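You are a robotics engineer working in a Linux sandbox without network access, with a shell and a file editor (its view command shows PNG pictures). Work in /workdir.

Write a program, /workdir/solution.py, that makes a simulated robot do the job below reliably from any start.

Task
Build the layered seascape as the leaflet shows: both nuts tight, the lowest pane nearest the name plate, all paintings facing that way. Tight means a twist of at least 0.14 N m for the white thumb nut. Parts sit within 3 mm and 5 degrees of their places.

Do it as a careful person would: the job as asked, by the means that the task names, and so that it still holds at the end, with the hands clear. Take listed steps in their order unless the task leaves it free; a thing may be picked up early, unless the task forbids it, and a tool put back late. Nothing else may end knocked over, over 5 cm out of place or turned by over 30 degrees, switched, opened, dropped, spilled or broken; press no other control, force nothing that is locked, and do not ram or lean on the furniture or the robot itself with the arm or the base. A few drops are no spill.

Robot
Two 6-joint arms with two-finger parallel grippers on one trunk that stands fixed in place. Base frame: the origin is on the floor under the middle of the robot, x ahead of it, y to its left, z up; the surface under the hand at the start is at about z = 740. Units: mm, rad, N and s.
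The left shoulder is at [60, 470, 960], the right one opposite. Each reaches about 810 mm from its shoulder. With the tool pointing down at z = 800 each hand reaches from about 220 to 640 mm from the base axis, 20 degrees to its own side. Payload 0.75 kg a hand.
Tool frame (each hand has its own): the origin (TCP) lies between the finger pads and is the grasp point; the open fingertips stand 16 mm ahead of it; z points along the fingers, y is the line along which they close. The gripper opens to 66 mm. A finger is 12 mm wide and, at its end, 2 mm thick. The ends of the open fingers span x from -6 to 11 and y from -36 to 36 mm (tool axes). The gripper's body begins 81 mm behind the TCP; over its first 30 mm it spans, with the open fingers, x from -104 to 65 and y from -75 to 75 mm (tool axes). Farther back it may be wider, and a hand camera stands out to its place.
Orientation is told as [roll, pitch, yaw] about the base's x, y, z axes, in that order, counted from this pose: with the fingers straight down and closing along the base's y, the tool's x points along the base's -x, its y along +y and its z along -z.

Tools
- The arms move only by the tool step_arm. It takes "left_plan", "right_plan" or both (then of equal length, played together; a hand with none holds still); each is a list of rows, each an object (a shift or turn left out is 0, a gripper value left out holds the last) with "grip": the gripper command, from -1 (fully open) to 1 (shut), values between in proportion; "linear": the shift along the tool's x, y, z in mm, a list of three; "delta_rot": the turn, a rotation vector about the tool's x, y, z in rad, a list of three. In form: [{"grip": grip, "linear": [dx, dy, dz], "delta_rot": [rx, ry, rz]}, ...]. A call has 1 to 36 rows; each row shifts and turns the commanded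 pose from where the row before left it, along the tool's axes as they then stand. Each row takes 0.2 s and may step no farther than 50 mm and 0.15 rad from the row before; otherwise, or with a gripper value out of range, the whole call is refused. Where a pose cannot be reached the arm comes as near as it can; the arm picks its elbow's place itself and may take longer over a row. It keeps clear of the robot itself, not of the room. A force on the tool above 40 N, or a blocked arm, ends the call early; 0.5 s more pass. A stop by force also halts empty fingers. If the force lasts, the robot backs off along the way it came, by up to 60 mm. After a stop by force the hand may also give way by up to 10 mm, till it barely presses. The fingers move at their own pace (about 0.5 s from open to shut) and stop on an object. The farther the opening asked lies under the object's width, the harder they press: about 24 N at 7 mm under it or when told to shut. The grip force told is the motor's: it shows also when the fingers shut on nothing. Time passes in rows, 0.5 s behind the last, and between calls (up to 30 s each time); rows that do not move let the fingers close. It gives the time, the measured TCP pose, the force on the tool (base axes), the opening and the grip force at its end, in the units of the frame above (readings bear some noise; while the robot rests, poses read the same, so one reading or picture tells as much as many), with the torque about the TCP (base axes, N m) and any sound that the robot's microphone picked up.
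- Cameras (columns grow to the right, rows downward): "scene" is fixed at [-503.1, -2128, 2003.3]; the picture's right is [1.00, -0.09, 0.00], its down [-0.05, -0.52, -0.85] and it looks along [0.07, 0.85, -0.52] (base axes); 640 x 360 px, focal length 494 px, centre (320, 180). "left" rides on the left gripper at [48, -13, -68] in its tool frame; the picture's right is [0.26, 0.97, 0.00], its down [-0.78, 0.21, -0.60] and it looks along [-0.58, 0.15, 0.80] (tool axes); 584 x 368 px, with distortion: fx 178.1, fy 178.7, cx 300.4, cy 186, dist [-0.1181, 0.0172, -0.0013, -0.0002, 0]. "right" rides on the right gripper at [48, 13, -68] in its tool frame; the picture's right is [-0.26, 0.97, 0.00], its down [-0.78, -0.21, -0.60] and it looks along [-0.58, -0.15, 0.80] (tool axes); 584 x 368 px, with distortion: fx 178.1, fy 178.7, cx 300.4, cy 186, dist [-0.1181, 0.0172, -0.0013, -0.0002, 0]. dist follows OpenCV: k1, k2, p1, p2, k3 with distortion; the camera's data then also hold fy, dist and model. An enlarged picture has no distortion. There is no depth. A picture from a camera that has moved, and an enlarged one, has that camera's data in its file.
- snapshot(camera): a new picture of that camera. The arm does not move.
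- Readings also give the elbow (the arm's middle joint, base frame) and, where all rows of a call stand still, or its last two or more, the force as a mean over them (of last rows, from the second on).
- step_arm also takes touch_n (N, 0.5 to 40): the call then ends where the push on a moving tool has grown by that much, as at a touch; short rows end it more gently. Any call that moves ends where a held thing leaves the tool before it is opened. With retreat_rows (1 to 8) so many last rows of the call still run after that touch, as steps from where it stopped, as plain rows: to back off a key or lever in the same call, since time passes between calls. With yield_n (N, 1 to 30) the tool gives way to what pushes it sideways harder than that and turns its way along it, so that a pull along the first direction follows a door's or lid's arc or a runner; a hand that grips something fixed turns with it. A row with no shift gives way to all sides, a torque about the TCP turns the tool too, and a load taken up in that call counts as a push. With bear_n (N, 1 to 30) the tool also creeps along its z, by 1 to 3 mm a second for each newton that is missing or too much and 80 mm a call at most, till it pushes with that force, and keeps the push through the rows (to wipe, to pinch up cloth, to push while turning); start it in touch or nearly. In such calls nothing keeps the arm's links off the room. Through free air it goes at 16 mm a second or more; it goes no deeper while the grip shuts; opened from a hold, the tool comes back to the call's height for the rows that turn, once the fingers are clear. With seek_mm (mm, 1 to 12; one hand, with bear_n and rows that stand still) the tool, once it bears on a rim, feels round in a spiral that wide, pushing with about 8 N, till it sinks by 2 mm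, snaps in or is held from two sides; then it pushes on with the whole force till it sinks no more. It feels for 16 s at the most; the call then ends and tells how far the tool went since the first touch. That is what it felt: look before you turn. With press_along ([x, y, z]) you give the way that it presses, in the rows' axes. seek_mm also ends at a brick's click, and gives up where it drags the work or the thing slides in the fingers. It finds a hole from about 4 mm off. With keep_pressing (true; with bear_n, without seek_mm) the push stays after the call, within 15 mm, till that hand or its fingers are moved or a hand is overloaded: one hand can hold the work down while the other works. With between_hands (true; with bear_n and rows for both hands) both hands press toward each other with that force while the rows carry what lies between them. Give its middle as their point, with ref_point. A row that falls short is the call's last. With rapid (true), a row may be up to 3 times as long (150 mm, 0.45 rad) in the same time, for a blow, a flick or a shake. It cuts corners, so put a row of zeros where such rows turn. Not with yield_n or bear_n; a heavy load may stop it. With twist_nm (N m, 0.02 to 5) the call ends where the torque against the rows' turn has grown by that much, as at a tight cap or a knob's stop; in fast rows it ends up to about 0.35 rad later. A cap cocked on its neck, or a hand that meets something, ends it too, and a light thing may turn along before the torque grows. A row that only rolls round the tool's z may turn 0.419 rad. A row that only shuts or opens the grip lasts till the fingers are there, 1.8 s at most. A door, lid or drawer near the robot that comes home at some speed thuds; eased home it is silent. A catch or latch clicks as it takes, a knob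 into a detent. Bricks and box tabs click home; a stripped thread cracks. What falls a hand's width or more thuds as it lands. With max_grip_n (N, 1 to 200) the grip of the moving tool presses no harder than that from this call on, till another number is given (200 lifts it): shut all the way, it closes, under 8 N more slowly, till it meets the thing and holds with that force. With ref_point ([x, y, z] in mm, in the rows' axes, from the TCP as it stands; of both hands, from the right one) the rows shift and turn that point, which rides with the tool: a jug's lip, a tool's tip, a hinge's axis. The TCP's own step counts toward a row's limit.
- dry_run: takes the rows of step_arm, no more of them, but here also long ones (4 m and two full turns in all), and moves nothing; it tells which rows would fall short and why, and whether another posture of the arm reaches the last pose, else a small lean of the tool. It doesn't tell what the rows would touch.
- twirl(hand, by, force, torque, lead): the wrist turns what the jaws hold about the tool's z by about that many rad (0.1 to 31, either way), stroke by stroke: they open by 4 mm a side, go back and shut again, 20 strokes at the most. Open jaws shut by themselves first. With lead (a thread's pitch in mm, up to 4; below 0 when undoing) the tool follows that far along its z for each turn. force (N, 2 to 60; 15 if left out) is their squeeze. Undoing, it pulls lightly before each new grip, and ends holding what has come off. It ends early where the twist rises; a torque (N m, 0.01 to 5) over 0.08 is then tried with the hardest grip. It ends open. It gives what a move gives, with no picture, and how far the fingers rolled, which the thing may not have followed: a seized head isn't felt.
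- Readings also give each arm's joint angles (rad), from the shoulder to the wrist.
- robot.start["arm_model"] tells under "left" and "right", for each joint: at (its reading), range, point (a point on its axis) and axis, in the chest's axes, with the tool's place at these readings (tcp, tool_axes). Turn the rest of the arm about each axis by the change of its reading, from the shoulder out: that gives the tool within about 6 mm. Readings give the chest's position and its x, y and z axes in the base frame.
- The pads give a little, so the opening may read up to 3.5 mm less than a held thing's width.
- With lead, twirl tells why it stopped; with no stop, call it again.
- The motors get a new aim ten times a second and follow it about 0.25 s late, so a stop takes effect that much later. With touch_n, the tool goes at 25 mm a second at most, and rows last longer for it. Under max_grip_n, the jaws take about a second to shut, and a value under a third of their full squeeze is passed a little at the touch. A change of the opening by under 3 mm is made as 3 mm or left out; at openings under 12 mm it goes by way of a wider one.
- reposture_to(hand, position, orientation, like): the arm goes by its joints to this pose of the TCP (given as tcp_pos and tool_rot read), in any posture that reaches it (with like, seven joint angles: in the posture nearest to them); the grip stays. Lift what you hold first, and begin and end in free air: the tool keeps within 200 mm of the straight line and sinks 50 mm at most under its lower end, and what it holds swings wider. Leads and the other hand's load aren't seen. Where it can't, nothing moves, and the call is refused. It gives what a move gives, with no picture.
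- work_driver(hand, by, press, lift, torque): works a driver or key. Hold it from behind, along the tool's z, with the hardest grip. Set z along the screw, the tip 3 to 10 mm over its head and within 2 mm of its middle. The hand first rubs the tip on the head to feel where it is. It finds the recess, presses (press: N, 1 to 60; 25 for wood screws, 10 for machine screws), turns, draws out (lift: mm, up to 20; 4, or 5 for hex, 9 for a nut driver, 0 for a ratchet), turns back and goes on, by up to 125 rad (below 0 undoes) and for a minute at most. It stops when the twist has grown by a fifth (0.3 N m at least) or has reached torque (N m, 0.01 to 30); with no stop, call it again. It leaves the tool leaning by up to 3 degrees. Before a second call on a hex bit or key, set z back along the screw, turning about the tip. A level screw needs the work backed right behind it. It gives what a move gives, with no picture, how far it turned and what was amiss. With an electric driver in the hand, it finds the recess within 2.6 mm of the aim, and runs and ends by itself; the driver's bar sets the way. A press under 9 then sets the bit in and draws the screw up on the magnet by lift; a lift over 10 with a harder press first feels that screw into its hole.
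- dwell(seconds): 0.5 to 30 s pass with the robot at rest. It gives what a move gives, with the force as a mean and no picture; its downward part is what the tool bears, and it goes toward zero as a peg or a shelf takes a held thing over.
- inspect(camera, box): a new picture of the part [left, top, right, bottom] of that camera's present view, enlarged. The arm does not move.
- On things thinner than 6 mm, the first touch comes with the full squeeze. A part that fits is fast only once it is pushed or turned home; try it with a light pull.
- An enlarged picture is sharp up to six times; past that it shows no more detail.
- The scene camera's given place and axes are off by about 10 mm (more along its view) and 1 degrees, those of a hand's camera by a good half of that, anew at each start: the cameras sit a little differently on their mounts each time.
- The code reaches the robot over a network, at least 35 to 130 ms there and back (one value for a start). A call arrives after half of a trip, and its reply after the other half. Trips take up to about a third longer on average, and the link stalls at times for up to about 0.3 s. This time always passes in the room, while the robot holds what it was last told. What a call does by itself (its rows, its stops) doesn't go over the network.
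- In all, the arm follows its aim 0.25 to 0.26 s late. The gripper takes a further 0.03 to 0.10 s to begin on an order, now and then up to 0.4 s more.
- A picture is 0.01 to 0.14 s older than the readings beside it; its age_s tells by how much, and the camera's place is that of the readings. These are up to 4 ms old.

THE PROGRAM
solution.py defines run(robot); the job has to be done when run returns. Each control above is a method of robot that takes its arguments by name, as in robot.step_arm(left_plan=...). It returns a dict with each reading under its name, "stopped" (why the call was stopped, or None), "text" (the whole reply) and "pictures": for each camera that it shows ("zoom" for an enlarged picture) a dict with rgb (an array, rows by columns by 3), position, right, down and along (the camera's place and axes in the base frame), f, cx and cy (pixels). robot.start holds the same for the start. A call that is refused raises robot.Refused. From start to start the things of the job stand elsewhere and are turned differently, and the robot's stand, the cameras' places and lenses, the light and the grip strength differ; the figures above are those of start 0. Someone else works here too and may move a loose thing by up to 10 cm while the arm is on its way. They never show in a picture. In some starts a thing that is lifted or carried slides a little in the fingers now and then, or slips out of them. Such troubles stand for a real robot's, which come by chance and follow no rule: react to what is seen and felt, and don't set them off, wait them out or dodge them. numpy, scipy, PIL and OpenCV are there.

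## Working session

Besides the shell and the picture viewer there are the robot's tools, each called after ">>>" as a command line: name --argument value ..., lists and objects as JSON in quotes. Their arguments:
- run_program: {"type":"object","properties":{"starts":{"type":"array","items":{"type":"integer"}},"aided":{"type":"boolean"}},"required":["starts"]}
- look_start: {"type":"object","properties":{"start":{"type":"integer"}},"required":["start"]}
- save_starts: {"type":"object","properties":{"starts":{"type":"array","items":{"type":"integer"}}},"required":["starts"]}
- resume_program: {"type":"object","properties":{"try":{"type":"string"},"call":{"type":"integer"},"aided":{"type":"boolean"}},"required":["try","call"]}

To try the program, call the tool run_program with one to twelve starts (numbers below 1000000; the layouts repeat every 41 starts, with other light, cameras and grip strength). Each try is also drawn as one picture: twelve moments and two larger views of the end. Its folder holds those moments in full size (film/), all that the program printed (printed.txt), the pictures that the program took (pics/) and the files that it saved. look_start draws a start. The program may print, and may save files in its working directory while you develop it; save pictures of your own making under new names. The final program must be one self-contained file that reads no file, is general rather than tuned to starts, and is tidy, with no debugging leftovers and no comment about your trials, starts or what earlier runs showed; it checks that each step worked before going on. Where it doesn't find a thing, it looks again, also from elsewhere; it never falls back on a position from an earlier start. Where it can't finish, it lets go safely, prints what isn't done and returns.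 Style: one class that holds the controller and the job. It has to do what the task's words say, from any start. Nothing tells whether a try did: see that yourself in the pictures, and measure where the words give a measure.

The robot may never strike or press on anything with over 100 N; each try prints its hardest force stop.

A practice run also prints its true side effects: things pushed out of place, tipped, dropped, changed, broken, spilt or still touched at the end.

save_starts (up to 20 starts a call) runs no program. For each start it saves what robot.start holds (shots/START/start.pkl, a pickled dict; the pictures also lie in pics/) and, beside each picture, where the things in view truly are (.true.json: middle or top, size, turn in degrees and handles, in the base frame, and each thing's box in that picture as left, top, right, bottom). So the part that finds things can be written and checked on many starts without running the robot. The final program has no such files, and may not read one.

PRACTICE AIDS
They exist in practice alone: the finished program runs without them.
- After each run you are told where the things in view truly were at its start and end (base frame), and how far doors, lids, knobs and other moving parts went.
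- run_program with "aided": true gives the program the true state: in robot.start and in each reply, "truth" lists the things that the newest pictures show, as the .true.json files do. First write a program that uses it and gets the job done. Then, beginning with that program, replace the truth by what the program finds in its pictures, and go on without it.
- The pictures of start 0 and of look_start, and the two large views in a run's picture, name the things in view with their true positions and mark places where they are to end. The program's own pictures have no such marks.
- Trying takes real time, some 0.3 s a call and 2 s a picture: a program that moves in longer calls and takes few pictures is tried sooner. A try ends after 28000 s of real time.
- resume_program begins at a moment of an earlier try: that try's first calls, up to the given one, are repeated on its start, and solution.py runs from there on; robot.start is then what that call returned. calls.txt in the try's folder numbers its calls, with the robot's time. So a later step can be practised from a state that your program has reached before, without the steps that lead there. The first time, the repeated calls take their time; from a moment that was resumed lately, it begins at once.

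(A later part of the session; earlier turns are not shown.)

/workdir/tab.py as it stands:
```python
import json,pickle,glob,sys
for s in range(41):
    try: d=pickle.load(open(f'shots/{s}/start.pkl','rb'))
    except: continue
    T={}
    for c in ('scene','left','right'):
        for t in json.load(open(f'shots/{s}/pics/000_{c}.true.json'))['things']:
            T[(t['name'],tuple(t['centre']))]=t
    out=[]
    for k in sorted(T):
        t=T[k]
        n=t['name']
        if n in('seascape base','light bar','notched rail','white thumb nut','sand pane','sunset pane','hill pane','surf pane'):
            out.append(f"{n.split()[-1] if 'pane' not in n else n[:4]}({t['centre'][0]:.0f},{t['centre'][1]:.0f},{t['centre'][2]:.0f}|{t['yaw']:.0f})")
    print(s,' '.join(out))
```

```bash
cd /workdir && cat src/e_find.py src/f_plan.py
```

```text
    # ------------------------------------------------------------ finding things

    def top_view(self, views, height):
        """Log colours of the plane at this height as seen from above, and where they are known."""
        points = np.dstack([GRID, np.full(GRID.shape[:2], height)])
        layers, weights = [], []
        for view in views:
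            camera, lens = self.camera(view), self.lens(view)
            local = carry(inv(camera), points)
            coarse = local[1::3, 1::3]
            shown = in_sight(view, coarse.reshape(-1, 3), lens, self.blockers(view, None))
            shown = cv2.resize(shown.reshape(coarse.shape[:2]).astype(np.uint8), GRID.shape[1::-1])
            feather = np.clip(cv2.distanceTransform(shown, cv2.DIST_L2, 3) / 6 - 0.3, 0, 1)
            steep = (camera[2, 3] - height) / norm(local, axis=2)
            weights.append(feather * steep ** 8 * (steep > 0.4))
            layers.append(np.log(sample(view.image, project(view, local, lens)) + 10))
        layers, weights = np.array(layers), np.array(weights)[..., None]
        total = weights.sum(0) + 1e-9
        rough = (layers * weights).sum(0) / total
        for layer, weight in zip(layers, weights[..., 0]):
            if (weight > 0.05).any():
                layer -= np.median((layer - rough)[weight > 0.05], axis=0)
        return (layers * weights).sum(0) / total, total[..., 0] > 1e-4

    def match(self, thing, views, poses, shift, yaw):
        """Takes the thing to be at whichever of these poses the pictures bear out best, if any."""
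        thing.pose, best = None, (0, None)
        for M in poses:
            fits = [self.sight(view, thing.shape, lambda _: M, self.blockers(view, thing), resting(M, shift, yaw))
                    for view in views]
            fits = [fit for fit in fits if fit is not None and fit.size >= thing.least_size]
            support, size = sum(fit.share * fit.size for fit in fits), sum(fit.size for fit in fits)
            if support > (thing.least_share + 0.1) * size and support - 0.6 * size > best[0]:
                best = support - 0.6 * size, M
        if best[1] is None:
            return False
        self.put(thing, None, best[1], resting(best[1], 1.5 * shift, yaw))
        return any([self.see(view, thing) for view in views])

    def survey(self):
        """Pictures of the whole table from high up, in postures that also tell the arms' errors."""
        views = []
        for hand, side in SIDE.items():
            self.withdraw(hand)
        for hand, side in SIDE.items():
            for x, y, z, yaw, ahead, out in SURVEY:
                lean = radians([out * side, -ahead, 0])
                self.travel(hand, pose(lean, (x, y * side, z)) @ spin(Z, radians(yaw * side)) @ DOWN, grip=-1)
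                views.append(self.photograph(hand))
            self.withdraw(hand)
        for view in views[::2]:
            self.see_fingers(view)
        return views

    def find_base(self, views):
        """Finds the base, but for a half turn."""
        spots = []
        for view in views:
            logs, known = self.top_view([view], FLOOR + DECK)
            spots += [(*spot, view) for spot in patches(np.clip(warmth(logs), 0, 1), known, (165, 165), 22,
                                                        radians(np.arange(0, 90, 15)), 1)]
        spots.sort(key=lambda spot: -spot[0])
        for _, x, y, yaw, view in spots:
            if self.match(self.base, [view], flat(x, y, yaw + np.array([0, pi / 2])), 8, 0.12):
                if sum(bool(self.see(spot[-1], self.base)) for spot in spots if spot[-1] is not view) >= 2:
                    return True
        self.base.pose = None
        return False

    def find_name_plate(self):
        """Turns the base's frame so that the name plate is toward its -x."""
        y, z = np.meshgrid(np.linspace(-1, 1, 15), np.linspace(5, 11, 4))
        patch = np.stack([np.full(y.size, -92), y.ravel(), z.ravel()], 1)
        for turn in sorted((0, pi), key=lambda turn: -np.cos(yaw_of(self.base.pose) + turn)) * 2:
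            face = self.base.pose @ spin(Z, turn)
            view = self.view_from(carry(face, (-92, 0, 12)), 170, face[:3, 0] - Z)
            if view is None or not self.see(view, self.base, resting(self.base.pose, 2, 0.01)):
                continue
            tones = []
            for points in (patch * [1, 26, 1], patch * [1, 25, 1] + 62 * np.outer(np.sign(y), Y)):
                local = carry(inv(self.camera(view)) @ self.base.pose @ spin(Z, turn), points)
                local = local[in_sight(view, local, self.lens(view), self.blockers(view, None))]
                if len(local) > 15:
                    colours = sample(view.image, project(view, local, self.lens(view))[None])
                    tones.append(np.median(warmth(np.log(colours + 10))))
            if len(tones) == 2 and tones[1] > 0.25 and not 0.45 < tones[0] / tones[1] < 0.7:
                half = spin(Z, turn + pi * (tones[0] > 0.6 * tones[1]))
                self.base.pose = self.base.pose @ half
                self.cov[self.base.block] = adjoint(half) @ self.cov[self.base.block]
                self.cov[:, self.base.block] = self.cov[:, self.base.block] @ adjoint(half).T
                return
        raise RuntimeError("the name plate can't be seen")

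    def find_board(self, views):
        logs, known = self.top_view(views, FLOOR + 4)
        M = find_board(warmth(logs), known)
        self.put(self.board, None, M, resting(M, 4, 0.015))
        self.put(self.leaflet, self.board, LEAFLET_ON_BOARD, 0)
        for pane, (x, y) in zip(self.panes, HOLDERS):
            self.put(pane, self.board, flat(x, y, -pi / 2, 0), IN_HOLDER)
        return sum(bool(self.see(view, self.board)) for view in views) >= 3

    def spots(self, thing, views):
        """Where on the table the pictures show something like this thing."""
        logs, known = self.top_view(views, FLOOR + 12)
        local = carry(inv(self.frame(self.board)), np.dstack([GRID, 0 * GRID[..., 0]]))
        size = np.ptp(thing.shape.corners, axis=0)[:2] - 4
        yaws = radians([0, 45] if thing.name == "nut" else np.arange(0, 180, 6))
        known &= (local[..., 0] > -305) & (abs(local[..., 1]) < np.where(local[..., 0] < 50, 480, 405))
        return [spot[1:] for spot in patches(thing.feature(logs), known, size, 3 + size[1] / 3.5, yaws, 3)
                if spot[0] > 0.25]

    def examine(self, thing, x, y, yaw):
        """Looks at a spot from near by; true if the thing lies there, in any way."""
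        corners = thing.shape.corners
        middle, length = corners.mean(0), np.ptp(corners, axis=0).max()
        spot = np.array([x, y, FLOOR])
        view = self.view_from(spot + 12 * Z, 170 + length / 4, points=spot + box(-1, 1, -1, 1, 0, 0) * (35 + length / 4))
        heights = set(np.minimum(self.ground(spot + box(-6, 6, -6, 6, 0, 0)), FLOOR))
        poses = []
        for roll, height in itertools.product(range(4), heights):
            rest = spin(X, roll * pi / 2) @ move(-middle)
            rest = move(-carry(rest, corners)[:, 2].min() * Z) @ rest
            turns = (0, pi) if thing.name != "nut" else np.arange(12) * pi / 6 if roll == 1 else (0,)
            poses += [flat(x, y, yaw + turn, height) @ rest for turn in turns]
        return view is not None and self.match(thing, [view], poses, 5, 0.1)

    def locate(self, thing, views=None):
        """Searches for a thing: in the given pictures or round its last place, then all over the table."""
        if views is None:
            place = self.frame(thing)[:3, 3] * [1, 1, 0] + FLOOR * Z
            thing.pose = None
            views = [self.view_from(place, 270, way - 2.5 * Z) for way in (X, Y, -Y, -X)]
            views = [view for view in views if view is not None]
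        for _ in range(3):
            if thing is self.base:
                if self.find_base(views):
                    return
            elif views and any(self.examine(thing, *spot) for spot in self.spots(thing, views)):
                return
            thing.pose = None
            views = self.survey()
        raise RuntimeError(f"the {thing.name} can't be found")

    # ------------------------------------------------------------ planning

    def efforts(self, hand, thing, poses):
        """How awkward each grasp of the thing is at each of these poses."""
        tools = poses[:, None] @ thing.grasps
        tilt = np.arccos(np.clip(-tools[..., 2, 2], -1, 1))
        offset = norm(carry(thing.grasps, PINCH)[:, :2], axis=1)
        cost = (np.maximum(effort(hand, tools), effort(hand, move(HOVER * Z) @ tools)) + (tilt / 0.8) ** 2
                + 20 * abs(tools[..., 2, 1]) - 0.5 * tools[..., 2, 0] + (offset / 30) ** 2)
        return np.where(tilt < 1.05, cost, np.inf)

    def plan(self, thing, goals, extra=0, skip=()):
        """The best hand, grasp and goal to take the thing to one of these poses in one go, if any."""
        start = self.frame(thing)
        hands = list(SIDE)
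        cost = np.array([self.efforts(hand, thing, start[None]) + self.efforts(hand, thing, goals) + extra
                         for hand in hands])
        here, there = self.obstacles(*skip), self.obstacles(thing, *skip)
        opening, lifts = thing.width + SPREAD, move(np.outer([0, 15, HOVER], Z))
        gaps, best = {}, None
        for k in np.argsort(cost, axis=None)[:4000]:
            side, goal, grasp = np.unravel_index(k, cost.shape)
            if cost.flat[k] >= (np.inf if best is None else best.cost):
                break
            G = thing.grasps[grasp]
            if grasp not in gaps:
                gaps[grasp] = self.clearance(lifts @ start @ G, opening, here).min()
            if gaps[grasp] > 1.5:
                gap = min(gaps[grasp], self.clearance(move(10 * Z) @ lifts @ goals[goal] @ G, opening, there).min())
                total = cost.flat[k] + 0.6 * max(7 - gap, 0)
                if gap > 1.5 and (best is None or total < best.cost):
                    best = Record(hand=hands[side], grasp=G, goal=goal, cost=total)
        return best

    def onward(self, thing, poses, goals, extra=0):
        """For each pose, the least effort of taking the thing from there to one of the goals."""
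        return np.min([(self.efforts(hand, thing, poses) + (self.efforts(hand, thing, goals) + extra).min(0)).min(1)
                       for hand in SIDE], axis=0)

    def free_places(self, thing, avoid):
        """Poses on the felt where the thing can stand, and how much room it has at each."""
        x, y, yaw = (a.ravel() for a in np.meshgrid(np.arange(-250, 50, 40), np.arange(-340, 341, 40),
                                                    np.arange(0, 2 * pi, pi / 6 if thing.name != "nut" else pi / 2)))
        local = flat(x, y, yaw, 0)
        local = local[(abs(carry(local, thing.shape.corners)[..., :2]) < [268, 372]).all((1, 2))]
        poses = self.frame(self.board) @ local
        outline = carry(poses, np.unique(cloud(thing.shape.corners, 12) * [1, 1, 0], axis=0))[..., :2]
        room = KDTree(np.vstack([self.obstacles(thing), avoid])[:, :2]).query(outline)[0].min(1)
        return poses[room > 20], room[room > 20]

    def home(self):
        """Where the base should stand for the hands to reach its studs and slots from above."""
        now, board = self.base.pose, self.frame(self.board)
        turned = abs(wrap(yaw_of(now) - yaw_of(board))) > 0.35
        x, y = (a.ravel() for a in np.meshgrid(np.arange(-150 if turned else -178, -65, 15), np.arange(-75, 76, 15)))
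        poses = np.vstack([[now], board @ flat(x, y, 0, 0)])
        cost = 1.5 * (np.arange(len(poses)) > 0) + norm(poses[:, :2, 3] - now[:2, 3], axis=1) / 100
        for nut, side in zip(self.nuts, (1, -1)):
            studs = poses @ nut_seats(side)[0]
            cost += 2 * np.min([(self.efforts(hand, nut, studs) + upright_only(nut)).min(1) for hand in SIDE], axis=0)
        for number, pane in enumerate(self.panes):
            if pane.carrier is not self.base:
                cost += 0.5 * np.minimum(self.onward(pane, poses @ pane_seat(number), self.frame(pane)[None]), 60)
        return poses[np.argmin(cost)]
```

```bash
cd /workdir && cat src/g_skill.py dev/rec.py dev/hooks.py dev/j1.py dev/j2.py dev/env.py dev/p2.py
```

```text
    # ------------------------------------------------------------ handling

    def unrest(self, thing):
        """Covariance of a move that the thing may have made unseen."""
        if isinstance(thing.carrier, str):
            return spread_about(move(-PINCH) @ thing.pose, SLIP)
        if thing.carrier is None:
            return resting(thing.pose, 1.5, 0.015)
        return IN_HOLDER if thing.carrier is self.board else IN_SEAT

    def check(self, view, thing):
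        return self.see(view, thing, self.unrest(thing))

    def holding(self, hand, thing):
        return thing.width - 4.2 < self.opening(hand) < thing.width + 3

    def take_hold(self, thing, plan):
        """Shuts the fingers on the thing in the planned grasp; false if it isn't where it was."""
        hand, planned = plan.hand, self.frame(thing)
        over = move(HOVER * Z) @ planned @ plan.grasp
        self.make_room(hand, over)
        self.travel(hand, over, grip=grip_for(thing.width + SPREAD))
        view = self.photograph(hand)
        self.see_fingers(view)
        if thing.carrier is not None:
            self.see(view, thing.carrier)
        if not self.check(view, thing):
            self.locate(thing)
            return False
        if norm((self.frame(thing) - planned)[:3, 3]) > 8:
            return False
        goal = self.frame(thing) @ plan.grasp
        self.glide(hand, [move(HOVER * Z) @ goal, move(21 * Z) @ goal], pace=0.5)
        self.glide(hand, [move(9 * Z) @ goal], pace=0.4)
        if self.lower(hand, goal):
            self.grip(hand, 0)
            if self.holding(hand, thing):
                return True
        self.let_go(hand, thing)
        self.locate(thing)
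        return False

    def let_go(self, hand, thing):
        """Opens the fingers and lifts them off the thing."""
        self.arms[hand].held = None
        self.grip(hand, thing.width + SPREAD)
        self.glide(hand, [within_reach(hand, move(HOVER * Z) @ self.tool(hand))], pace=0.6)

    def pick(self, thing, plan):
        """Takes the thing up; false if it isn't where it was."""
        hand = plan.hand
        if not self.take_hold(thing, plan):
            return False
        found = twist(inv(self.tool(hand)) @ self.frame(thing) @ plan.grasp) * [0, 1, 0, 1, 0, 1]
        self.put(thing, hand, untwist(found) @ inv(plan.grasp), 0)
        self.doubt(thing, 0.25 * self.unrest(thing))
        self.arms[hand].held = thing
        self.glide(hand, [move(HOVER * Z) @ self.tool(hand)], pace=0.4)
        return True

    def release(self, hand, carrier, M):
        """Lets go of the held thing, which is at M in this carrier's frame."""
        thing = self.arms[hand].held
        self.let_go(hand, thing)
        self.put(thing, carrier, M, 0)
        self.doubt(thing, self.unrest(thing))

    def set_down(self, hand, M):
        """Stands the held thing on the felt."""
        thing = self.arms[hand].held
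        self.make_room(hand, M)
        self.travel(hand, move(22 * Z) @ M @ inv(thing.pose))
        self.check(self.photograph(hand), thing)
        self.glide(hand, [move(9 * Z) @ M @ inv(thing.pose)], pace=0.4)
        self.lower(hand, move(-0.5 * Z) @ M @ inv(thing.pose))
        self.release(hand, None, M)
        if not self.check(self.photograph(hand), thing):
            self.locate(thing)

    def tool_for(self, thing, M):
        """The tool's pose that brings the held thing to M in the base's frame."""
        return self.frame(self.base) @ M @ inv(thing.pose)

    def watch(self, hand):
        """Looks at the held thing and at the work under it."""
        view = self.photograph(hand)
        self.check(view, self.arms[hand].held)
        found = self.check(view, self.base)
        for rail in self.rails:
            if rail.carrier is self.base:
                self.see(view, rail)
        return found

    def astray(self, thing, M):
        """How far the thing's corners are from where they would be at M in the base's frame."""
        corners = thing.shape.corners
        return carry(inv(self.frame(self.base) @ M) @ self.frame(thing), corners) - corners

    def insert(self, hand, seat):
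        """Takes the held thing into its seat. Where it stands on something instead, tries a little aside."""
        thing = self.arms[hand].held
        way = way_in(thing)
        over = self.tool_for(thing, move(16 * Z) @ seat @ way[0])
        self.make_room(hand, over)
        self.travel(hand, over)
        for number, radius in enumerate((0, 0, 1.2, 1.2, 1.2, 1.2, 2.4, 2.4, 2.4, 2.4, 2.4)):
            aside = seat @ spin(Z, 2.4 * number) @ move(radius * X) @ spin(Z, -2.4 * number)
            for height in (7, 0):
                self.watch(hand)
                self.glide(hand, [self.tool_for(thing, move(height * Z) @ aside @ way[0])], pace=0.4)
            if all(self.lower(hand, self.tool_for(thing, aside @ step)) for step in way[1:]):
                self.watch(hand)
                if self.astray(thing, aside @ way[-1])[:, 2].max() < 4.5:
                    return True
            here = self.tool(hand)
            over = self.tool_for(thing, move(16 * Z) @ seat @ way[0])
            self.glide(hand, [move((over - here)[2, 3] * Z) @ here, over], pace=0.4, free=False)
        return False

    def seated(self, hand, thing, seat):
        """Looks whether the thing sits in its seat."""
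        view = self.photograph(hand)
        self.check(view, self.base)
        return bool(self.see(view, thing, ASKEW)) and norm(self.astray(thing, seat), axis=1).max() < 2.8

    def screw(self, hand):
        """Runs the held nut down its stud and tightens it."""
        nut, self.arms[hand].held = self.arms[hand].held, None
        for _ in range(4):
            reply = self.call("twirl", hand=hand, by=25, force=15, torque=0.22, lead=1.0)
            self.robot.say(reply["text"].split("\n")[0], reply["stopped"], self.tool(hand)[:3, 3], reply[hand + "_moment"])
            if "twist" in reply["text"]:
                break
        self.lose_aim(hand)
        self.arms[hand].held = nut

    def drag(self, goal):
        """Slides the base to this pose, holding it by the light bar."""
        base = self.base
        for _ in range(6):
            way = twist(inv(base.pose) @ goal)
            if norm(way[3:]) < 14 and abs(way[2]) < 0.15:
                return
            step = flat(*goal[:2, 3], yaw_of(base.pose) + np.clip(way[2], -1.6, 1.6))
            plan = self.plan(base, step[None], skip=(base, self.bar))
            if plan is None:
                break
            if self.take_hold(base, plan):
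                hand = plan.hand
                grasp = inv(base.pose) @ self.tool(hand)
                path = [move(step[:3, 3] - base.pose[:3, 3]) @ base.pose @ grasp]
                path += list(line(step @ spin(Z, -np.clip(way[2], -1.6, 1.6)), step) @ grasp)
                self.glide(hand, path, pace=0.3, free=False)
                M = self.tool(hand) @ inv(grasp)
                M = flat(*M[:2, 3], yaw_of(M))
                self.let_go(hand, base)
                self.put(base, None, M, resting(M, 2, 0.03))
                view = self.photograph(hand)
                self.see(view, base, resting(M, 3, 0.06))
                self.see(view, self.bar, ASKEW)

    # ------------------------------------------------------------ the job

    def stage(self, thing, goals, extra=0, avoid=np.empty((0, 3))):
        """Moves the thing about the felt till one grasp takes it to one of the goals; gives that plan."""
        for _ in range(6):
            in_the_way = (norm((avoid - self.frame(thing)[:3, 3])[:, :2], axis=1) < 26).any()
            plan = None if in_the_way else self.plan(thing, goals, extra)
            if thing.carrier is not None or plan is not None and plan.cost < 9:
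                break
            poses, room = self.free_places(thing, avoid)
            far = 30 + norm((poses - goals[0])[:, :2, 3], axis=1) / 20
            later = np.minimum(self.onward(thing, poses, goals, extra), far) + (30 / room) ** 2
            relay = self.plan(thing, poses, later[:, None])
            if relay is None or plan is not None and plan.cost < relay.cost + 2:
                break
            if self.pick(thing, relay):
                self.set_down(relay.hand, poses[relay.goal])
        if plan is None:
            raise RuntimeError(f"no hand can take the {thing.name} to its place")
        return plan

    def mount(self, thing, seats):
        """Puts a part into one of these seats."""
        is_nut = thing.name == "nut"
        for _ in range(6):
            plan = self.stage(thing, self.frame(self.base) @ seats, upright_only(thing) if is_nut else 0)
            hand, seat = plan.hand, seats[plan.goal]
            if not self.pick(thing, plan):
                continue
            if not self.insert(hand, seat):
                break
            if is_nut:
                self.screw(hand)
            self.release(hand, self.base, seat)
            if self.seated(hand, thing, seat):
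                return
        raise RuntimeError(f"the {thing.name} doesn't go into its place")

    def share_out(self, pair, seats):
        """Pairs two like parts with the two sides of the base, so that each has an easy way."""
        def cost(thing, side):
            here, goals = self.frame(thing), seats(side)
            return min(self.onward(thing, here[None], goals)[0], 10) + norm((goals[0] - here)[:2, 3]) / 50
        sides = min(((1, -1), (-1, 1)), key=lambda sides: sum(map(cost, pair, sides)))
        return list(zip(pair, sides))

    def find_all(self):
        for _ in range(3):
            views = self.survey()
            if self.find_base(views) and self.find_board(views):
                break
        else:
            raise RuntimeError("the base and its board can't be found")
        for thing in [self.bar, *self.rails, *self.nuts]:
            self.locate(thing, views)
        self.find_name_plate()

    def fit_rails(self):
        for rail, side in self.share_out(self.rails, lambda side: self.base.pose @ rail_seat(side)[None]):
            self.mount(rail, rail_seat(side)[None])

    def bring_base_near(self):
        """Clears the nuts out of the base's way, each to its side, and slides the base to where the hands reach it."""
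        home = self.home()
        way = np.vstack([line(self.base.pose, move((home - self.base.pose)[:3, 3]) @ self.base.pose),
                         line(move((home - self.base.pose)[:3, 3]) @ self.base.pose, home)])
        swept = carry(way, cloud(box(-92, 92, -92, 92, 0, 0), 15)).reshape(-1, 3)
        for nut, side in self.share_out(self.nuts, lambda side: home @ nut_seats(side)):
            self.stage(nut, home @ nut_seats(side), upright_only(nut), swept)
        self.drag(home)

    def fit_nuts(self):
        for nut, side in self.share_out(self.nuts, lambda side: self.base.pose @ nut_seats(side)):
            self.mount(nut, nut_seats(side))


import pickle, time, traceback
np.set_printoptions(suppress=True,linewidth=190,precision=2)
def pp(M):
    t=twist(M); return f"({t[3]:.1f},{t[4]:.1f},{t[5]:.1f}|{degrees(t[0]):.1f},{degrees(t[1]):.1f},{degrees(t[2]):.1f})"
class Rec:
    def __init__(s,r):
        s.r=r; s.start=r.start; s.Refused=r.Refused; s.log=[('start',{},s.slim(r.start))]; s.n=0; s.limit=1e9; s.f=open('log.txt','w')
    def slim(s,r): return {**r,'pictures':{c:{k:v for k,v in p.items() if k!='rgb'} for c,p in (r.get('pictures') or {}).items()}}
    def __getattr__(s,name):
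        def f(**k):
            r=getattr(s.r,name)(**k); s.n+=1; s.log.append((name,k,s.slim(r)))
            if r.get('t',0)>s.limit: raise KeyboardInterrupt('dev time limit')
            if r.get('stopped'): s.say('STOPPED',name,r['stopped'])
            for l in r['text'].split('\n'):
                if l and not l.startswith(('t:','left_','right_','chest','left joints','right joints')) and name not in('snapshot','inspect'): s.say('  TEXT',l[:200])
            return r
        return f
    def say(s,*a): print(s.n,*a,file=s.f,flush=True)
    def save(s): pickle.dump(s.log,open('log.pkl','wb'))


def traced(r):
    class T(SeascapeBuilder):
        def see(s, view, thing, motion=None):
            s.fits=[]; c0=inv(s.camera(view))@s.frame(thing); out=super().see(view,thing,motion); c1=inv(s.camera(view))@s.frame(thing)
            r.say('  see',thing.name,out,' '.join(f'{f.share:.2f}/{f.size:.0f}/{f.surprise:.1f}' if f else '-' for f in s.fits),'moved',pp(inv(c0)@c1),'pose',pp(thing.pose))
            if SHOW and out is not None: s.draw(view,thing)
            return out
        def draw(s,view,thing):
            if not hasattr(view,'ov'): view.ov=cv2.resize(view.image.clip(0,255).astype(np.uint8),None,fx=2,fy=2,interpolation=cv2.INTER_CUBIC); view.n=getattr(view,'n',r.n)
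            e=visible_edges(view,thing.shape,inv(s.camera(view))@s.frame(thing),s.lens(view),s.blockers(view,thing))
            if e is not None:
                for a in (e.pixels+.5)*2-.5: cv2.circle(view.ov,tuple(int(round(v*4)) for v in a),3,(255,0,255),-1,cv2.LINE_AA,2)
            cv2.imwrite(f'ov{view.n:03d}.jpg',view.ov[...,::-1])
        def photograph(s,*a,**k):
            v=super().photograph(*a,**k); v.n=r.n; return v
        def sight(s,*a,**k):
            f=super().sight(*a,**k); s.__dict__.setdefault('fits',[]).append(f); return f
        def glide(s,hand,poses,**k):
            out=super().glide(hand,poses,**k); r.say('  glide',hand,out,'miss',(s.tool(hand)-poses[-1])[:3,3],degrees(twist(s.tool(hand)@inv(poses[-1]))[:3]),'F',s.reply[hand+'_wrist_force'],'op',s.opening(hand),s.rel(hand)); return out
        def rel(s,hand):
            t=s.arms[hand].held
            return '' if t is None or not s.known(s.base) else 'in base '+pp(inv(s.frame(s.base))@s.frame(t))
        def travel(s,hand,goal,grip=None):
            out=super().travel(hand,goal,grip); r.say(' travel',hand,out,goal[:3,3],'miss',(s.tool(hand)-goal)[:3,3]); return out
        def grip(s,hand,opening):
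            super().grip(hand,opening); r.say('  grip',hand,opening,'->',s.opening(hand),s.reply[hand+'_grasp_force'])
        def plan(s,thing,*a,**k):
            p=super().plan(thing,*a,**k); r.say('PLAN',thing.name,p and (p.hand,int(p.goal),round(float(p.cost),1),pp(p.grasp@DOWN))); return p
        def survey(s):
            s.surveys=getattr(s,'surveys',0)+1
            if s.surveys>MAXSURVEY: raise KeyboardInterrupt('dev survey limit')
            return super().survey()
        def mark(s,name):
            r.limit=s.reply['t']+STEPLIMIT
            d={k:v for k,v in s.__dict__.items() if k not in('robot','fits')}
            d['reply']={k:v for k,v in s.reply.items() if k!='pictures'}
            pickle.dump({k:v for k,v in _plain(d).items()},open(f'ck_{name}.pkl','wb')); r.say('MARK',name,'t',s.reply['t'])
    for name in ('pick','insert','release','locate','examine','match','find_name_plate','fetch','mount','drag','screw','seated','set_down','home','stage','take_hold'):
        if hasattr(SeascapeBuilder,name):
            def wrap_(name=name,f=getattr(SeascapeBuilder,name)):
                def g(s,*a,**k):
                    r.say(name.upper(),*[getattr(x,'name',x) for x in a if isinstance(x,str) or hasattr(x,'name')]); out=f(s,*a,**k)
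                    r.say(name.upper(),'->',pp(out) if isinstance(out,np.ndarray) and out.shape==(4,4) else out if isinstance(out,(bool,np.bool_,type(None))) else '..'); return out
                return g
            setattr(T,name,wrap_())
    return T(r)
SHOW=True; MAXSURVEY=1; STEPLIMIT=260
FEATS={'whiteness':whiteness,'brownness':brownness}
def _plain(d):
    import copy
    d=copy.deepcopy(d)
    for t in d['things']:
        if hasattr(t,'feature'): t.feature=t.feature.__name__
    return d
def restore(B,path):
    d=pickle.load(open(path,'rb')); fresh=[dict(vars(t)) for t in B.things]; reply=B.reply
    B.__dict__.update(d); B.reply=reply
    for t,f in zip(B.things,fresh): t.__dict__.update({k:v for k,v in f.items() if k not in('pose','carrier')})
STEPS=[('found',lambda B:B.find_all()),('bar',lambda B:B.mount(B.bar,BAR_SEATS)),('rails',lambda B:B.fit_rails()),('near',lambda B:B.bring_base_near()),('nuts',lambda B:B.fit_nuts())]+[
  (n,lambda B,k=k:B.mount(B.panes[k],pane_seat(k)[None])) for k,n in enumerate(PANES)]
def run(robot):
    import json,os
    r=Rec(robot); cfg=json.load(open('/workdir/cfg.json')); names=[n for n,_ in STEPS]; first=0
    try:
        if cfg.get('from'):
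            r.start={**r.start,'pictures':pickle.load(open('/workdir/shots/0/start.pkl','rb'))['pictures']}
        B=traced(r)
        if cfg.get('from'):
            restore(B,f"/workdir/runs/{cfg['try']}/ck_{cfg['from']}.pkl"); first=names.index(cfg['from'])+1
        r.limit=r.start['t']+STEPLIMIT
        for n,f in STEPS[first:names.index(cfg.get('to','sunset'))+1]: f(B); B.mark(n)
        for h in SIDE: B.withdraw(h)
    except (Exception,KeyboardInterrupt): traceback.print_exc(limit=-2); r.say(traceback.format_exc())
    finally: r.save()
STEPS=[('found',lambda B:B.find_all()),('bar',lambda B:B.mount(B.bar,BAR_SEATS)),('rails',lambda B:B.fit_rails()),('near',lambda B:B.bring_base_near()),('nuts',lambda B:B.fit_nuts())]+[
  (n,lambda B,k=k:B.mount(B.panes[k],pane_seat(k)[None])) for k,n in enumerate(PANES)]
def run(robot):
    import json,os
    r=Rec(robot); cfg=json.load(open('/workdir/cfg.json')); names=[n for n,_ in STEPS]; first=0
    try:
        if cfg.get('from'):
            r.start={**r.start,'pictures':pickle.load(open('/workdir/shots/0/start.pkl','rb'))['pictures']}
        B=traced(r)
        if cfg.get('from'):
            restore(B,f"/workdir/runs/{cfg['try']}/ck_{cfg['from']}.pkl"); first=names.index(cfg['from'])+1
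        r.limit=r.start['t']+STEPLIMIT
        for n,f in STEPS[first:names.index(cfg.get('to','sunset'))+1]: f(B); B.mark(n)
        for h in SIDE: B.withdraw(h)
    except (Exception,KeyboardInterrupt): traceback.print_exc(limit=-2); r.say(traceback.format_exc())
    finally: r.save()
def _screw(s,hand):
    r=s.robot; arm=s.arms[hand]; nut=arm.held; side=SIDE[hand]
    def roll(angle,step,**o):
        n=int(np.ceil(abs(angle)/step)); rep=s.call('step_arm',**{hand+'_plan':[{'delta_rot':[0,0,angle/n]}]*n},**o); arm.aim=arm.aim-[0,0,0,0,0,side*angle]
        r.say('roll',round(angle,2),'at',round(-side*arm.q[5],3),'lag',round(-side*(arm.aim-arm.q)[5],3),'Mz',rep[hand+'_moment'][2],'F',rep[hand+'_wrist_force'],'op',s.opening(hand),rep[hand+'_grasp_force'],'in base',carry(inv(s.frame(s.base)),s.tool(hand)[:3,3]),[ (t['centre'],t['yaw']) for t in rep.get('truth') or [] if 'nut' in t['name']]); return rep[hand+'_moment'][2]
    s.lower(hand,move(-3*Z)@s.tool(hand))
    s.call('step_arm',**{hand+'_plan':[{'grip':1}]},max_grip_n=10)
    arm.held=None; tight=False
    for k in range(9):
        while -side*arm.aim[5]<2.0 and not tight: tight=abs(roll(.8,.41))>.13
        if tight: break
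        s.grip(hand,30); v=s.photograph(hand); s.check(v,s.base); roll(-2.8+side*arm.aim[5],.41); v=s.photograph(hand); s.check(v,s.base); r.say('truth',[(t['name'],t['centre'],t['yaw']) for t in r.log[-1][2].get('truth') or [] if 'nut' in t['name'] or 'base' in t['name']]); s.grip(hand,0)
    s.grip(hand,30); roll(-1.5,.41); s.call('step_arm',**{hand+'_plan':[{'grip':1}]},max_grip_n=200)
    for k in range(30):
        if abs(roll(.04,.04))>.3: break
    s.call('dwell',seconds=1); r.say(s.reply['text'])
    arm.held=nut
SeascapeBuilder.screw=_screw
STEPS[4]=('nuts',lambda B:one(B))
def one(B):
    nut,side=B.share_out(B.nuts,lambda side:B.base.pose@nut_seats(side))[0]; seats=nut_seats(side); p=B.stage(nut,B.base.pose@seats,upright_only(nut)); B.pick(nut,p); hand=p.hand
    seat=seats[0]; seat=seat@spin(Z,2.7-SIDE[hand]*B.joints(hand,B.tool_for(nut,seat))[5]); B.robot.say(B.joints(hand,B.tool_for(nut,seat)))
    B.insert(hand,seat); B.screw(hand); B.release(hand,B.base,seat); B.seated(hand,nut,seat)
import glob,pickle,time,json,sys,os
exec(''.join(open(f).read() for f in sorted(glob.glob('/workdir/src/[a-y]_*.py'))))
np.set_printoptions(suppress=True,linewidth=190,precision=2)
def overlay(view,items,scale=1.5,blockers=()):
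    im=cv2.resize(view.image.clip(0,255).astype(np.uint8),None,fx=scale,fy=scale,interpolation=cv2.INTER_CUBIC)
    for it in items:
        shape,M,lens=it[:3]; e=visible_edges(view,shape,M,lens,it[3] if len(it)>3 else blockers)
        if e is None: continue
        for a in (e.pixels+.5)*scale-.5: cv2.circle(im,tuple(int(round(v*4)) for v in a),3,(255,0,255),-1,cv2.LINE_AA,2)
    return im
def sheet(ims,name='/tmp/m.png',cols=2):
    h=max(i.shape[0] for i in ims);w=max(i.shape[1] for i in ims)
    ims=[np.pad(i,((0,h-i.shape[0]),(0,w-i.shape[1]),(0,0))) for i in ims]; ims+=[ims[0]*0]*(-len(ims)%cols)
    cv2.imwrite(name,np.vstack([np.hstack(ims[i:i+cols]) for i in range(0,len(ims),cols)])[...,::-1])
def label(im,t): cv2.putText(im,str(t),(4,16),0,.5,(255,0,0),1,cv2.LINE_AA); return im
def pp(M):
    t=twist(M); return f"({t[3]:.1f},{t[4]:.1f},{t[5]:.1f}|{degrees(t[0]):.1f},{degrees(t[1]):.1f},{degrees(t[2]):.1f})"
def load(d):
    d='/workdir/runs/'+d; L=pickle.load(open(d+'/log.pkl','rb')); F=sorted(glob.glob(d+'/pics/*.png'),key=lambda f:int(f.split('/')[-1].split('_')[0]))
    for n,(name,k,r) in enumerate(L):
        for c,p in r['pictures'].items():
            f=next((f for f in F if f.endswith(c+'.png')),None)
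            if f: F.remove(f); p['rgb']=cv2.imread(f)[...,::-1]
    return L
def truths(L):
    T={}
    for n,k,r in L:
        for t in r.get('truth') or []: T[(t['name'],tuple(t['centre']))]=t
    return list(T.values())
def views_of(L):
    B=SeascapeBuilder(Record(start=L[0][2])); V=[]
    for n,(name,k,r) in enumerate(L):
        if 'left_tcp_pos' in r:
            B.reply=r
            for h,a in B.arms.items(): a.q=backward(h,reading_pose(r,h))
        for c,p in r['pictures'].items():
            if c!='scene' and k.get('camera')!='scene': v=B.view_of(k.get('camera',c),p); v.n=n; V.append(v)
    return B,V
# best clearance of any grasp for each nut
import sys
exec(open('/workdir/dev/p1.py').read().split("if __name__")[0])
for s in map(int,sys.argv[1:]):
    B=world(s)
    B.put(B.bar,B.base,BAR_SEATS[0],0)
    for r,x in zip(B.rails,(1,-1)): B.put(r,B.base,rail_seat(x),0)
    for n in B.nuts:
        out=[]
        for h,tilts in ((11,[0]),(14,[0]),(14,[-12,12])):
            G=grasps(0,h,np.arange(36)*pi/18,np.arange(-56,57,4))
            G=np.vstack([G@move(PINCH)@spin(X,radians(t))@move(-PINCH) for t in tilts])
            T=n.pose@G; best=(-99,)
            pts=B.obstacles(n); pts=pts[norm(pts-n.pose[:3,3],axis=1)<260]
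            for hand in SIDE:
                ok=np.flatnonzero(np.isfinite(effort(hand,T)))
                if not len(ok): continue
                g=B.clearance(T[ok],32,pts); k=g.argmax()
                best=max(best,(round(g[k],1),hand[0],round(degrees(np.arccos(min(1,-T[ok[k],2,2])))),int((g>3).sum())))
            out.append(best)
            if best[0]>7: break
        if len(out)>1 or out[0][3]<30: print(s,n.pose[:2,3].round(),[tuple(float(x) if isinstance(x,np.floating) else x for x in o) for o in out],flush=True)
```

View /workdir/start0/pics/000_scene.png

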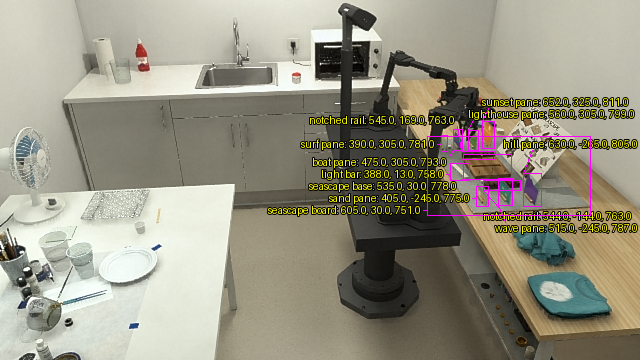

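```bash
cd /workdir && python3 tab.py | cut -c1-230 | head -50; ls runs | tail -12; cat dev/p1.py
```

```text
0 hill(630,-265,805|-90) bar(388,13,758|10) rail(544,-144,763|91) rail(545,169,763|90) sand(405,-245,775|-90) base(535,30,778|-90) suns(652,325,811|-90) surf(390,305,781|-90) nut(422,285,759|-178) nut(466,-101,759|167)
1 hill(634,-270,805|-89) bar(390,34,758|7) rail(523,177,763|-110) rail(547,-115,763|-89) sand(409,-253,775|-89) base(535,24,778|-89) suns(648,320,811|-89) surf(386,297,781|-89) nut(340,254,759|17) nut(467,-219,759|-22)
2 hill(573,-252,805|-90) bar(327,42,758|0) rail(487,182,763|90) rail(488,-97,763|-90) sand(348,-233,775|-90) base(477,42,778|-90) suns(594,338,811|-90) surf(332,317,781|-90) nut(284,162,759|100) nut(469,320,759|-176)
3 hill(572,-263,805|-90) bar(298,-63,758|6) rail(484,171,763|90) rail(486,-108,763|-90) sand(347,-244,775|-90) base(475,31,778|-90) suns(591,327,811|-90) surf(329,306,781|-90) nut(346,-72,759|39) nut(351,220,759|-175)
4 hill(621,-271,805|-91) bar(370,65,758|-152) rail(539,-113,763|-91) rail(544,165,763|89) sand(396,-247,775|-91) base(531,26,778|-91) suns(654,319,811|-91) surf(391,304,781|-91) nut(420,204,759|76) nut(459,-198,759|127)
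5 hill(635,-281,805|-89) bar(376,-80,758|-164) rail(478,180,763|85) rail(548,-126,763|-89) sand(410,-264,775|-89) base(535,13,778|-89) suns(648,310,811|-89) surf(386,285,781|-89) nut(343,210,759|65) nut(706,-221,759|-53)
6 hill(624,-257,805|-86) bar(327,125,758|-168) rail(486,-116,763|-74) rail(507,170,763|94) sand(398,-253,775|-86) base(507,31,778|-86) suns(603,333,811|-86) surf(343,294,781|-86) nut(308,258,759|-45) nut(347,-164,759|-152)
7 hill(627,-266,805|-89) bar(388,6,758|-175) rail(535,167,763|91) rail(540,-112,763|-89) sand(402,-250,775|-89) base(527,27,778|-89) suns(639,324,811|-89) surf(377,300,781|-89) nut(331,280,759|159) nut(338,-171,759|-34)
8 hill(580,-315,805|-90) bar(336,-68,758|-177) rail(299,290,763|175) rail(495,-159,763|-90) sand(355,-295,775|-90) base(485,-20,778|-90) suns(603,275,811|-90) surf(340,255,781|-90) nut(375,277,759|30) nut(430,-261,759|27)
9 hill(592,-153,805|-88) bar(337,133,758|2) rail(491,278,763|92) rail(502,0,763|-88) sand(367,-141,775|-88) base(487,139,778|-88) suns(593,438,811|-88) surf(332,408,781|-88) nut(289,80,759|-85) nut(358,14,759|51)
10 hill(621,-277,805|-91) bar(351,5,758|-172) rail(538,-120,763|-91) rail(542,158,763|89) sand(396,-254,775|-91) base(530,19,778|-91) suns(652,312,811|-91) surf(389,296,781|-91) nut(434,206,759|-133)
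11 hill(578,-312,805|-89) bar(330,-19,758|1) rail(489,122,763|91) rail(492,-157,763|-89) sand(353,-294,775|-89) base(480,-18,778|-89) suns(595,279,811|-89) surf(333,256,781|-89) nut(294,-168,759|-113) nut(389,334,759|-65)
12 hill(630,-265,805|-90) bar(385,30,758|0) rail(459,-184,763|-166) rail(523,194,763|-104) sand(405,-245,775|-90) base(535,30,778|-90) suns(652,325,811|-90) surf(390,305,781|-90) nut(345,288,759|-107) nut(364,-219,759|-116)
13 hill(616,-284,805|-90) bar(371,12,758|0) rail(531,-128,763|-90) rail(531,151,763|90) sand(391,-264,775|-90) base(521,11,778|-90) suns(639,306,811|-90) surf(377,287,781|-90) nut(360,180,759|64) nut(492,226,759|147)
14 hill(618,-270,805|-90) bar(354,41,758|167) rail(533,165,763|90) rail(537,-215,763|-2) sand(393,-250,775|-90) base(523,25,778|-90) suns(640,320,811|-90) surf(377,300,781|-90) nut(372,148,759|-7) nut(409,204,759|140)
15 hill(630,-262,805|-89) bar(361,-61,758|-169) rail(540,171,763|91) rail(543,-107,763|-89) sand(405,-245,775|-89) base(532,32,778|-89) suns(646,328,811|-89) surf(383,305,781|-89) nut(415,205,759|-178) nut(438,-195,759|-32)
16 hill(597,-333,805|-88) bar(342,-47,758|2) rail(497,98,763|92) rail(507,-180,763|-88) sand(371,-321,775|-88) base(492,-42,778|-88) suns(599,257,811|-88) surf(337,228,781|-88) nut(386,254,759|-42) nut(505,-230,759|91)
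17 hill(563,-167,805|-86) bar(304,75,758|4) rail(441,-57,763|88) rail(448,260,763|94) sand(338,-164,775|-86) base(448,120,778|-86) suns(544,423,811|-86) surf(284,384,781|-86) nut(414,307,759|-129) nut(517,-129,759|-38)
18 hill(569,-319,805|-91) bar(304,-105,758|-3) rail(443,-177,763|92) rail(495,117,763|89) sand(344,-294,775|-91) base(508,-47,778|-177) suns(606,270,811|-91) surf(343,256,781|-91) nut(380,-279,759|-171) nut(388,326,759|110)
19 hill(580,-315,805|-90) bar(313,-47,758|4) rail(495,-159,763|-90) rail(495,119,763|90) sand(355,-295,775|-90) base(485,-20,778|-90) suns(603,275,811|-90) surf(340,255,781|-90) nut(417,356,759|-9)
20 hill(566,-116,805|-90) bar(328,205,758|172) rail(483,41,763|-90) rail(485,319,763|90) sand(342,-94,775|-90) base(474,180,778|-90) suns(594,474,811|-90) surf(331,456,781|-90) nut(285,53,759|-82) nut(326,89,759|-125)
21 hill(575,-331,805|-90) bar(310,88,758|14) rail(492,103,763|90) rail(496,-187,763|-76) sand(350,-310,775|-90) base(481,-36,778|-90) suns(600,259,811|-90) surf(337,240,781|-90) nut(297,-282,759|-56) nut(377,316,759|124)
22 hill(587,-262,805|-88) bar(352,-14,758|4) rail(490,169,763|92) rail(498,-109,763|-88) sand(362,-249,775|-88) base(484,30,778|-88) suns(593,328,811|-88) surf(331,301,781|-88) nut(313,141,759|-162) nut(407,-164,759|-111)
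23 hill(585,-242,805|-89) bar(333,48,758|1) rail(370,205,763|100) rail(497,-88,763|-89) sand(360,-227,775|-89) base(502,53,778|-96) suns(594,349,811|-89) surf(332,323,781|-89) nut(311,-163,759|100) nut(389,319,759|-93)
24 hill(630,-265,805|-90) bar(434,278,758|-10) rail(514,-133,763|85) rail(545,169,763|90) sand(405,-245,775|-90) base(433,40,778|90) suns(653,325,811|-90) surf(390,305,781|-90) nut(421,167,759|-38) nut(564,-221,759|149)
25 hill(578,-276,805|-90) bar(335,83,758|171) rail(493,-120,763|-90) rail(494,158,763|90) sand(353,-256,775|-90) base(483,19,778|-90) suns(601,314,811|-90) surf(339,294,781|-90) nut(293,-59,759|-101) nut(361,-146,759|-128)
26 hill(627,-273,805|-90) bar(344,-61,758|-2) rail(538,161,763|90) rail(540,-118,763|-90) sand(402,-255,775|-90) base(529,21,778|-90) suns(644,317,811|-90) surf(382,295,781|-90) nut(416,177,759|-94) nut(430,-193,759|27)
27 hill(578,-312,805|-89) bar(329,-19,758|1) rail(488,122,763|91) rail(491,-157,763|-89) sand(353,-294,775|-89) base(479,-18,778|-89) suns(594,279,811|-89) surf(331,256,781|-89) nut(359,333,759|-98)
28 hill(554,-160,805|-87) bar(277,155,758|-175) rail(452,289,763|109) rail(462,-9,763|-87) sand(329,-151,775|-87) base(445,130,778|-87) suns(549,430,811|-87) surf(287,398,781|-87) nut(303,17,759|60) nut(394,-119,759|-136)
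29 hill(580,-315,805|-90) bar(330,-57,758|-4) rail(495,-159,763|-90) rail(495,119,763|90) sand(355,-295,775|-90) base(485,-20,778|-90) suns(602,275,811|-90) surf(340,255,781|-90) nut(437,-255,759|-5) nut(456,372,749|35)
30 hill(530,-315,805|-90) bar(307,-62,758|-173) rail(445,-159,763|-90) rail(445,119,763|90) sand(305,-295,775|-90) base(435,-20,778|-90) suns(552,275,811|-90) surf(290,255,781|-90) nut(271,172,759|-92) nut(401,322,759|-5)
31 hill(558,-262,805|-87) bar(300,22,758|3) rail(453,168,763|93) rail(622,-293,763|-13) sand(332,-252,775|-87) base(450,29,778|-87) suns(554,329,811|-87) surf(293,297,781|-87) nut(288,136,759|-158) nut(323,-163,759|15)
32 hill(639,-327,805|-89) bar(405,-62,758|-1) rail(547,106,763|91) rail(551,-172,763|-89) sand(413,-310,775|-89) base(539,-33,778|-89) suns(652,264,811|-89) surf(390,240,781|-89) nut(543,341,759|24) nut(598,-289,759|10)
33 hill(578,-318,805|-90) bar(331,-25,758|0) rail(490,116,763|90) rail(492,-163,763|-90) sand(353,-300,775|-90) base(481,-24,778|-90) suns(596,272,811|-90) surf(334,250,781|-90) nut(288,-135,759|156) nut(294,270,759|30)
34 hill(576,-271,805|-90) bar(329,22,758|0) rail(427,-147,763|84) rail(488,162,763|90) sand(351,-253,775|-90) base(479,23,778|-90) suns(594,319,811|-90) surf(332,297,781|-90) nut(453,212,759|172) nut(531,-237,759|8)
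35 hill(628,-282,805|-90) bar(376,3,758|-152) rail(470,-183,763|1) rail(546,153,763|90) sand(404,-261,775|-90) base(535,14,778|-90) suns(654,308,811|-90) surf(392,289,781|-90) nut(367,122,759|162) nut(554,-224,759|-30)
36 hill(625,-253,805|-90) bar(344,32,758|-177) rail(541,181,763|90) rail(552,-131,763|-86) sand(400,-233,775|-90) base(530,42,778|-90) suns(648,337,811|-90) surf(386,317,781|-90) nut(367,-129,759|0) nut(443,273,759|-108)
37 hill(627,-264,805|-90) bar(352,-178,758|-4) rail(543,-108,763|-90) rail(545,170,763|90) sand(402,-243,775|-90) base(474,34,778|-11) suns(654,326,811|-90) surf(391,307,781|-90) nut(349,178,759|-165) nut(455,-188,759|96)
38 hill(575,-325,805|-90) bar(317,-26,758|-27) rail(487,109,763|90) rail(489,-170,763|-90) sand(349,-306,775|-90) base(478,-31,778|-90) suns(594,265,811|-90) surf(332,244,781|-90) nut(324,-139,759|-155) nut(386,379,750|3)
39 hill(631,-270,805|-90) bar(407,-1,758|3) rail(423,228,763|-2) rail(475,-208,763|-2) sand(406,-251,775|-90) base(535,25,778|-90) suns(651,320,811|-90) surf(388,299,781|-90) nut(525,308,759|37) nut(573,-222,759|75)
013_start19
013_start38
014_start0
015_start0
016_start0
017_start0
017_start12
017_start5
018_start0
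018_start33
018_start7
019_start7
# offline planner check on all layouts
exec(open('/workdir/dev/env.py').read())
def world(s):
    d=pickle.load(open(f'/workdir/shots/{s}/start.pkl','rb')); B=SeascapeBuilder(Record(start=d)); T={}
    for c in ('scene','left','right'):
        for t in json.load(open(f'/workdir/shots/{s}/pics/000_{c}.true.json'))['things']: T[(t['name'],tuple(t['centre']))]=t
    T=list(T.values()); get=lambda n:[t for t in T if t['name']==n]
    P=lambda t,dy=90:flat(*t['centre'][:2],radians(t['yaw']+dy),t['foot_top_z'][0])
    M=P(get('sand pane')[0])@move([200,275,0]); B.put(B.board,None,M,0); B.put(B.leaflet,B.board,LEAFLET_ON_BOARD,0)
    for p,(x,y) in zip(B.panes,HOLDERS): B.put(p,B.board,flat(x,y,-pi/2,0),0)
    B.put(B.base,None,P(get('seascape base')[0]),0); B.put(B.bar,None,P(get('light bar')[0]),0)
    for r,t in zip(B.rails,get('notched rail')): B.put(r,None,P(t,-90),0)
    for r,t in zip(B.nuts,get('white thumb nut')): B.put(r,None,P(t),0)
    if B.nuts[1].pose is None: B.put(B.nuts[1],None,flat(648,-262,0),0)
    if s==38: B.nuts[[n.pose[1,3]>300 for n in B.nuts].index(True)].pose=flat(386,379,pi,750.3)@spin(X,pi/2)@move(-9*Z)
    return B
def desc(p,B,t):
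    if p is None: return 'NONE'
    return f"{p.hand[0]}{p.cost:.0f}/{degrees(np.arccos(-p.grasp[2,2])):.0f}"
def go(B,t,seats,extra=0):
    out=''
    for k in range(3):
        goals=B.base.pose@seats; p=B.plan(t,goals,extra)
        if p is not None and (p.cost<9 or k): B.put(t,B.base,seats[p.goal],0); return out+desc(p,B,t),p.goal
        poses,room=B.free_places(t); q=B.plan(t,poses,(B.onward(t,poses,goals,extra)+(30/room)**2)[:,None])
        out+=f"[{desc(p,B,t)}>{desc(q,B,t)}]"
        if q is None: break
        B.put(t,None,poses[q.goal],0)
    B.put(t,B.base,seats[0],0); return out+'FAIL',0
if __name__=='__main__':
  for s in map(int,sys.argv[1:]):
    t0=time.time(); B=world(s); o=[go(B,B.bar,BAR_SEATS)[0]]
    sides=[1,-1]
    for r in B.rails:
        d,g=go(B,r,np.array([rail_seat(x) for x in sides])); sides.pop(g); o.append(d)
    H=B.home(); o.append(f"home{(H-B.base.pose)[:2,3].round()}"); B.base.pose=H; sides=[1,-1]
    for r in B.nuts:
        d,g=go(B,r,np.array([nut_seat(x)@spin(Z,a) for x in sides for a in np.arange(12)*pi/6]),upright_only(r)); sides.pop(g//12); o.append(d)
    for k,p in enumerate(B.panes):
        q=B.plan(p,H@pane_seat(k)[None]); o.append(desc(q,B,p)); B.put(p,B.base,pane_seat(k),0)
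    print(s,' '.join(o),f'{time.time()-t0:.0f}s',flush=True)
```

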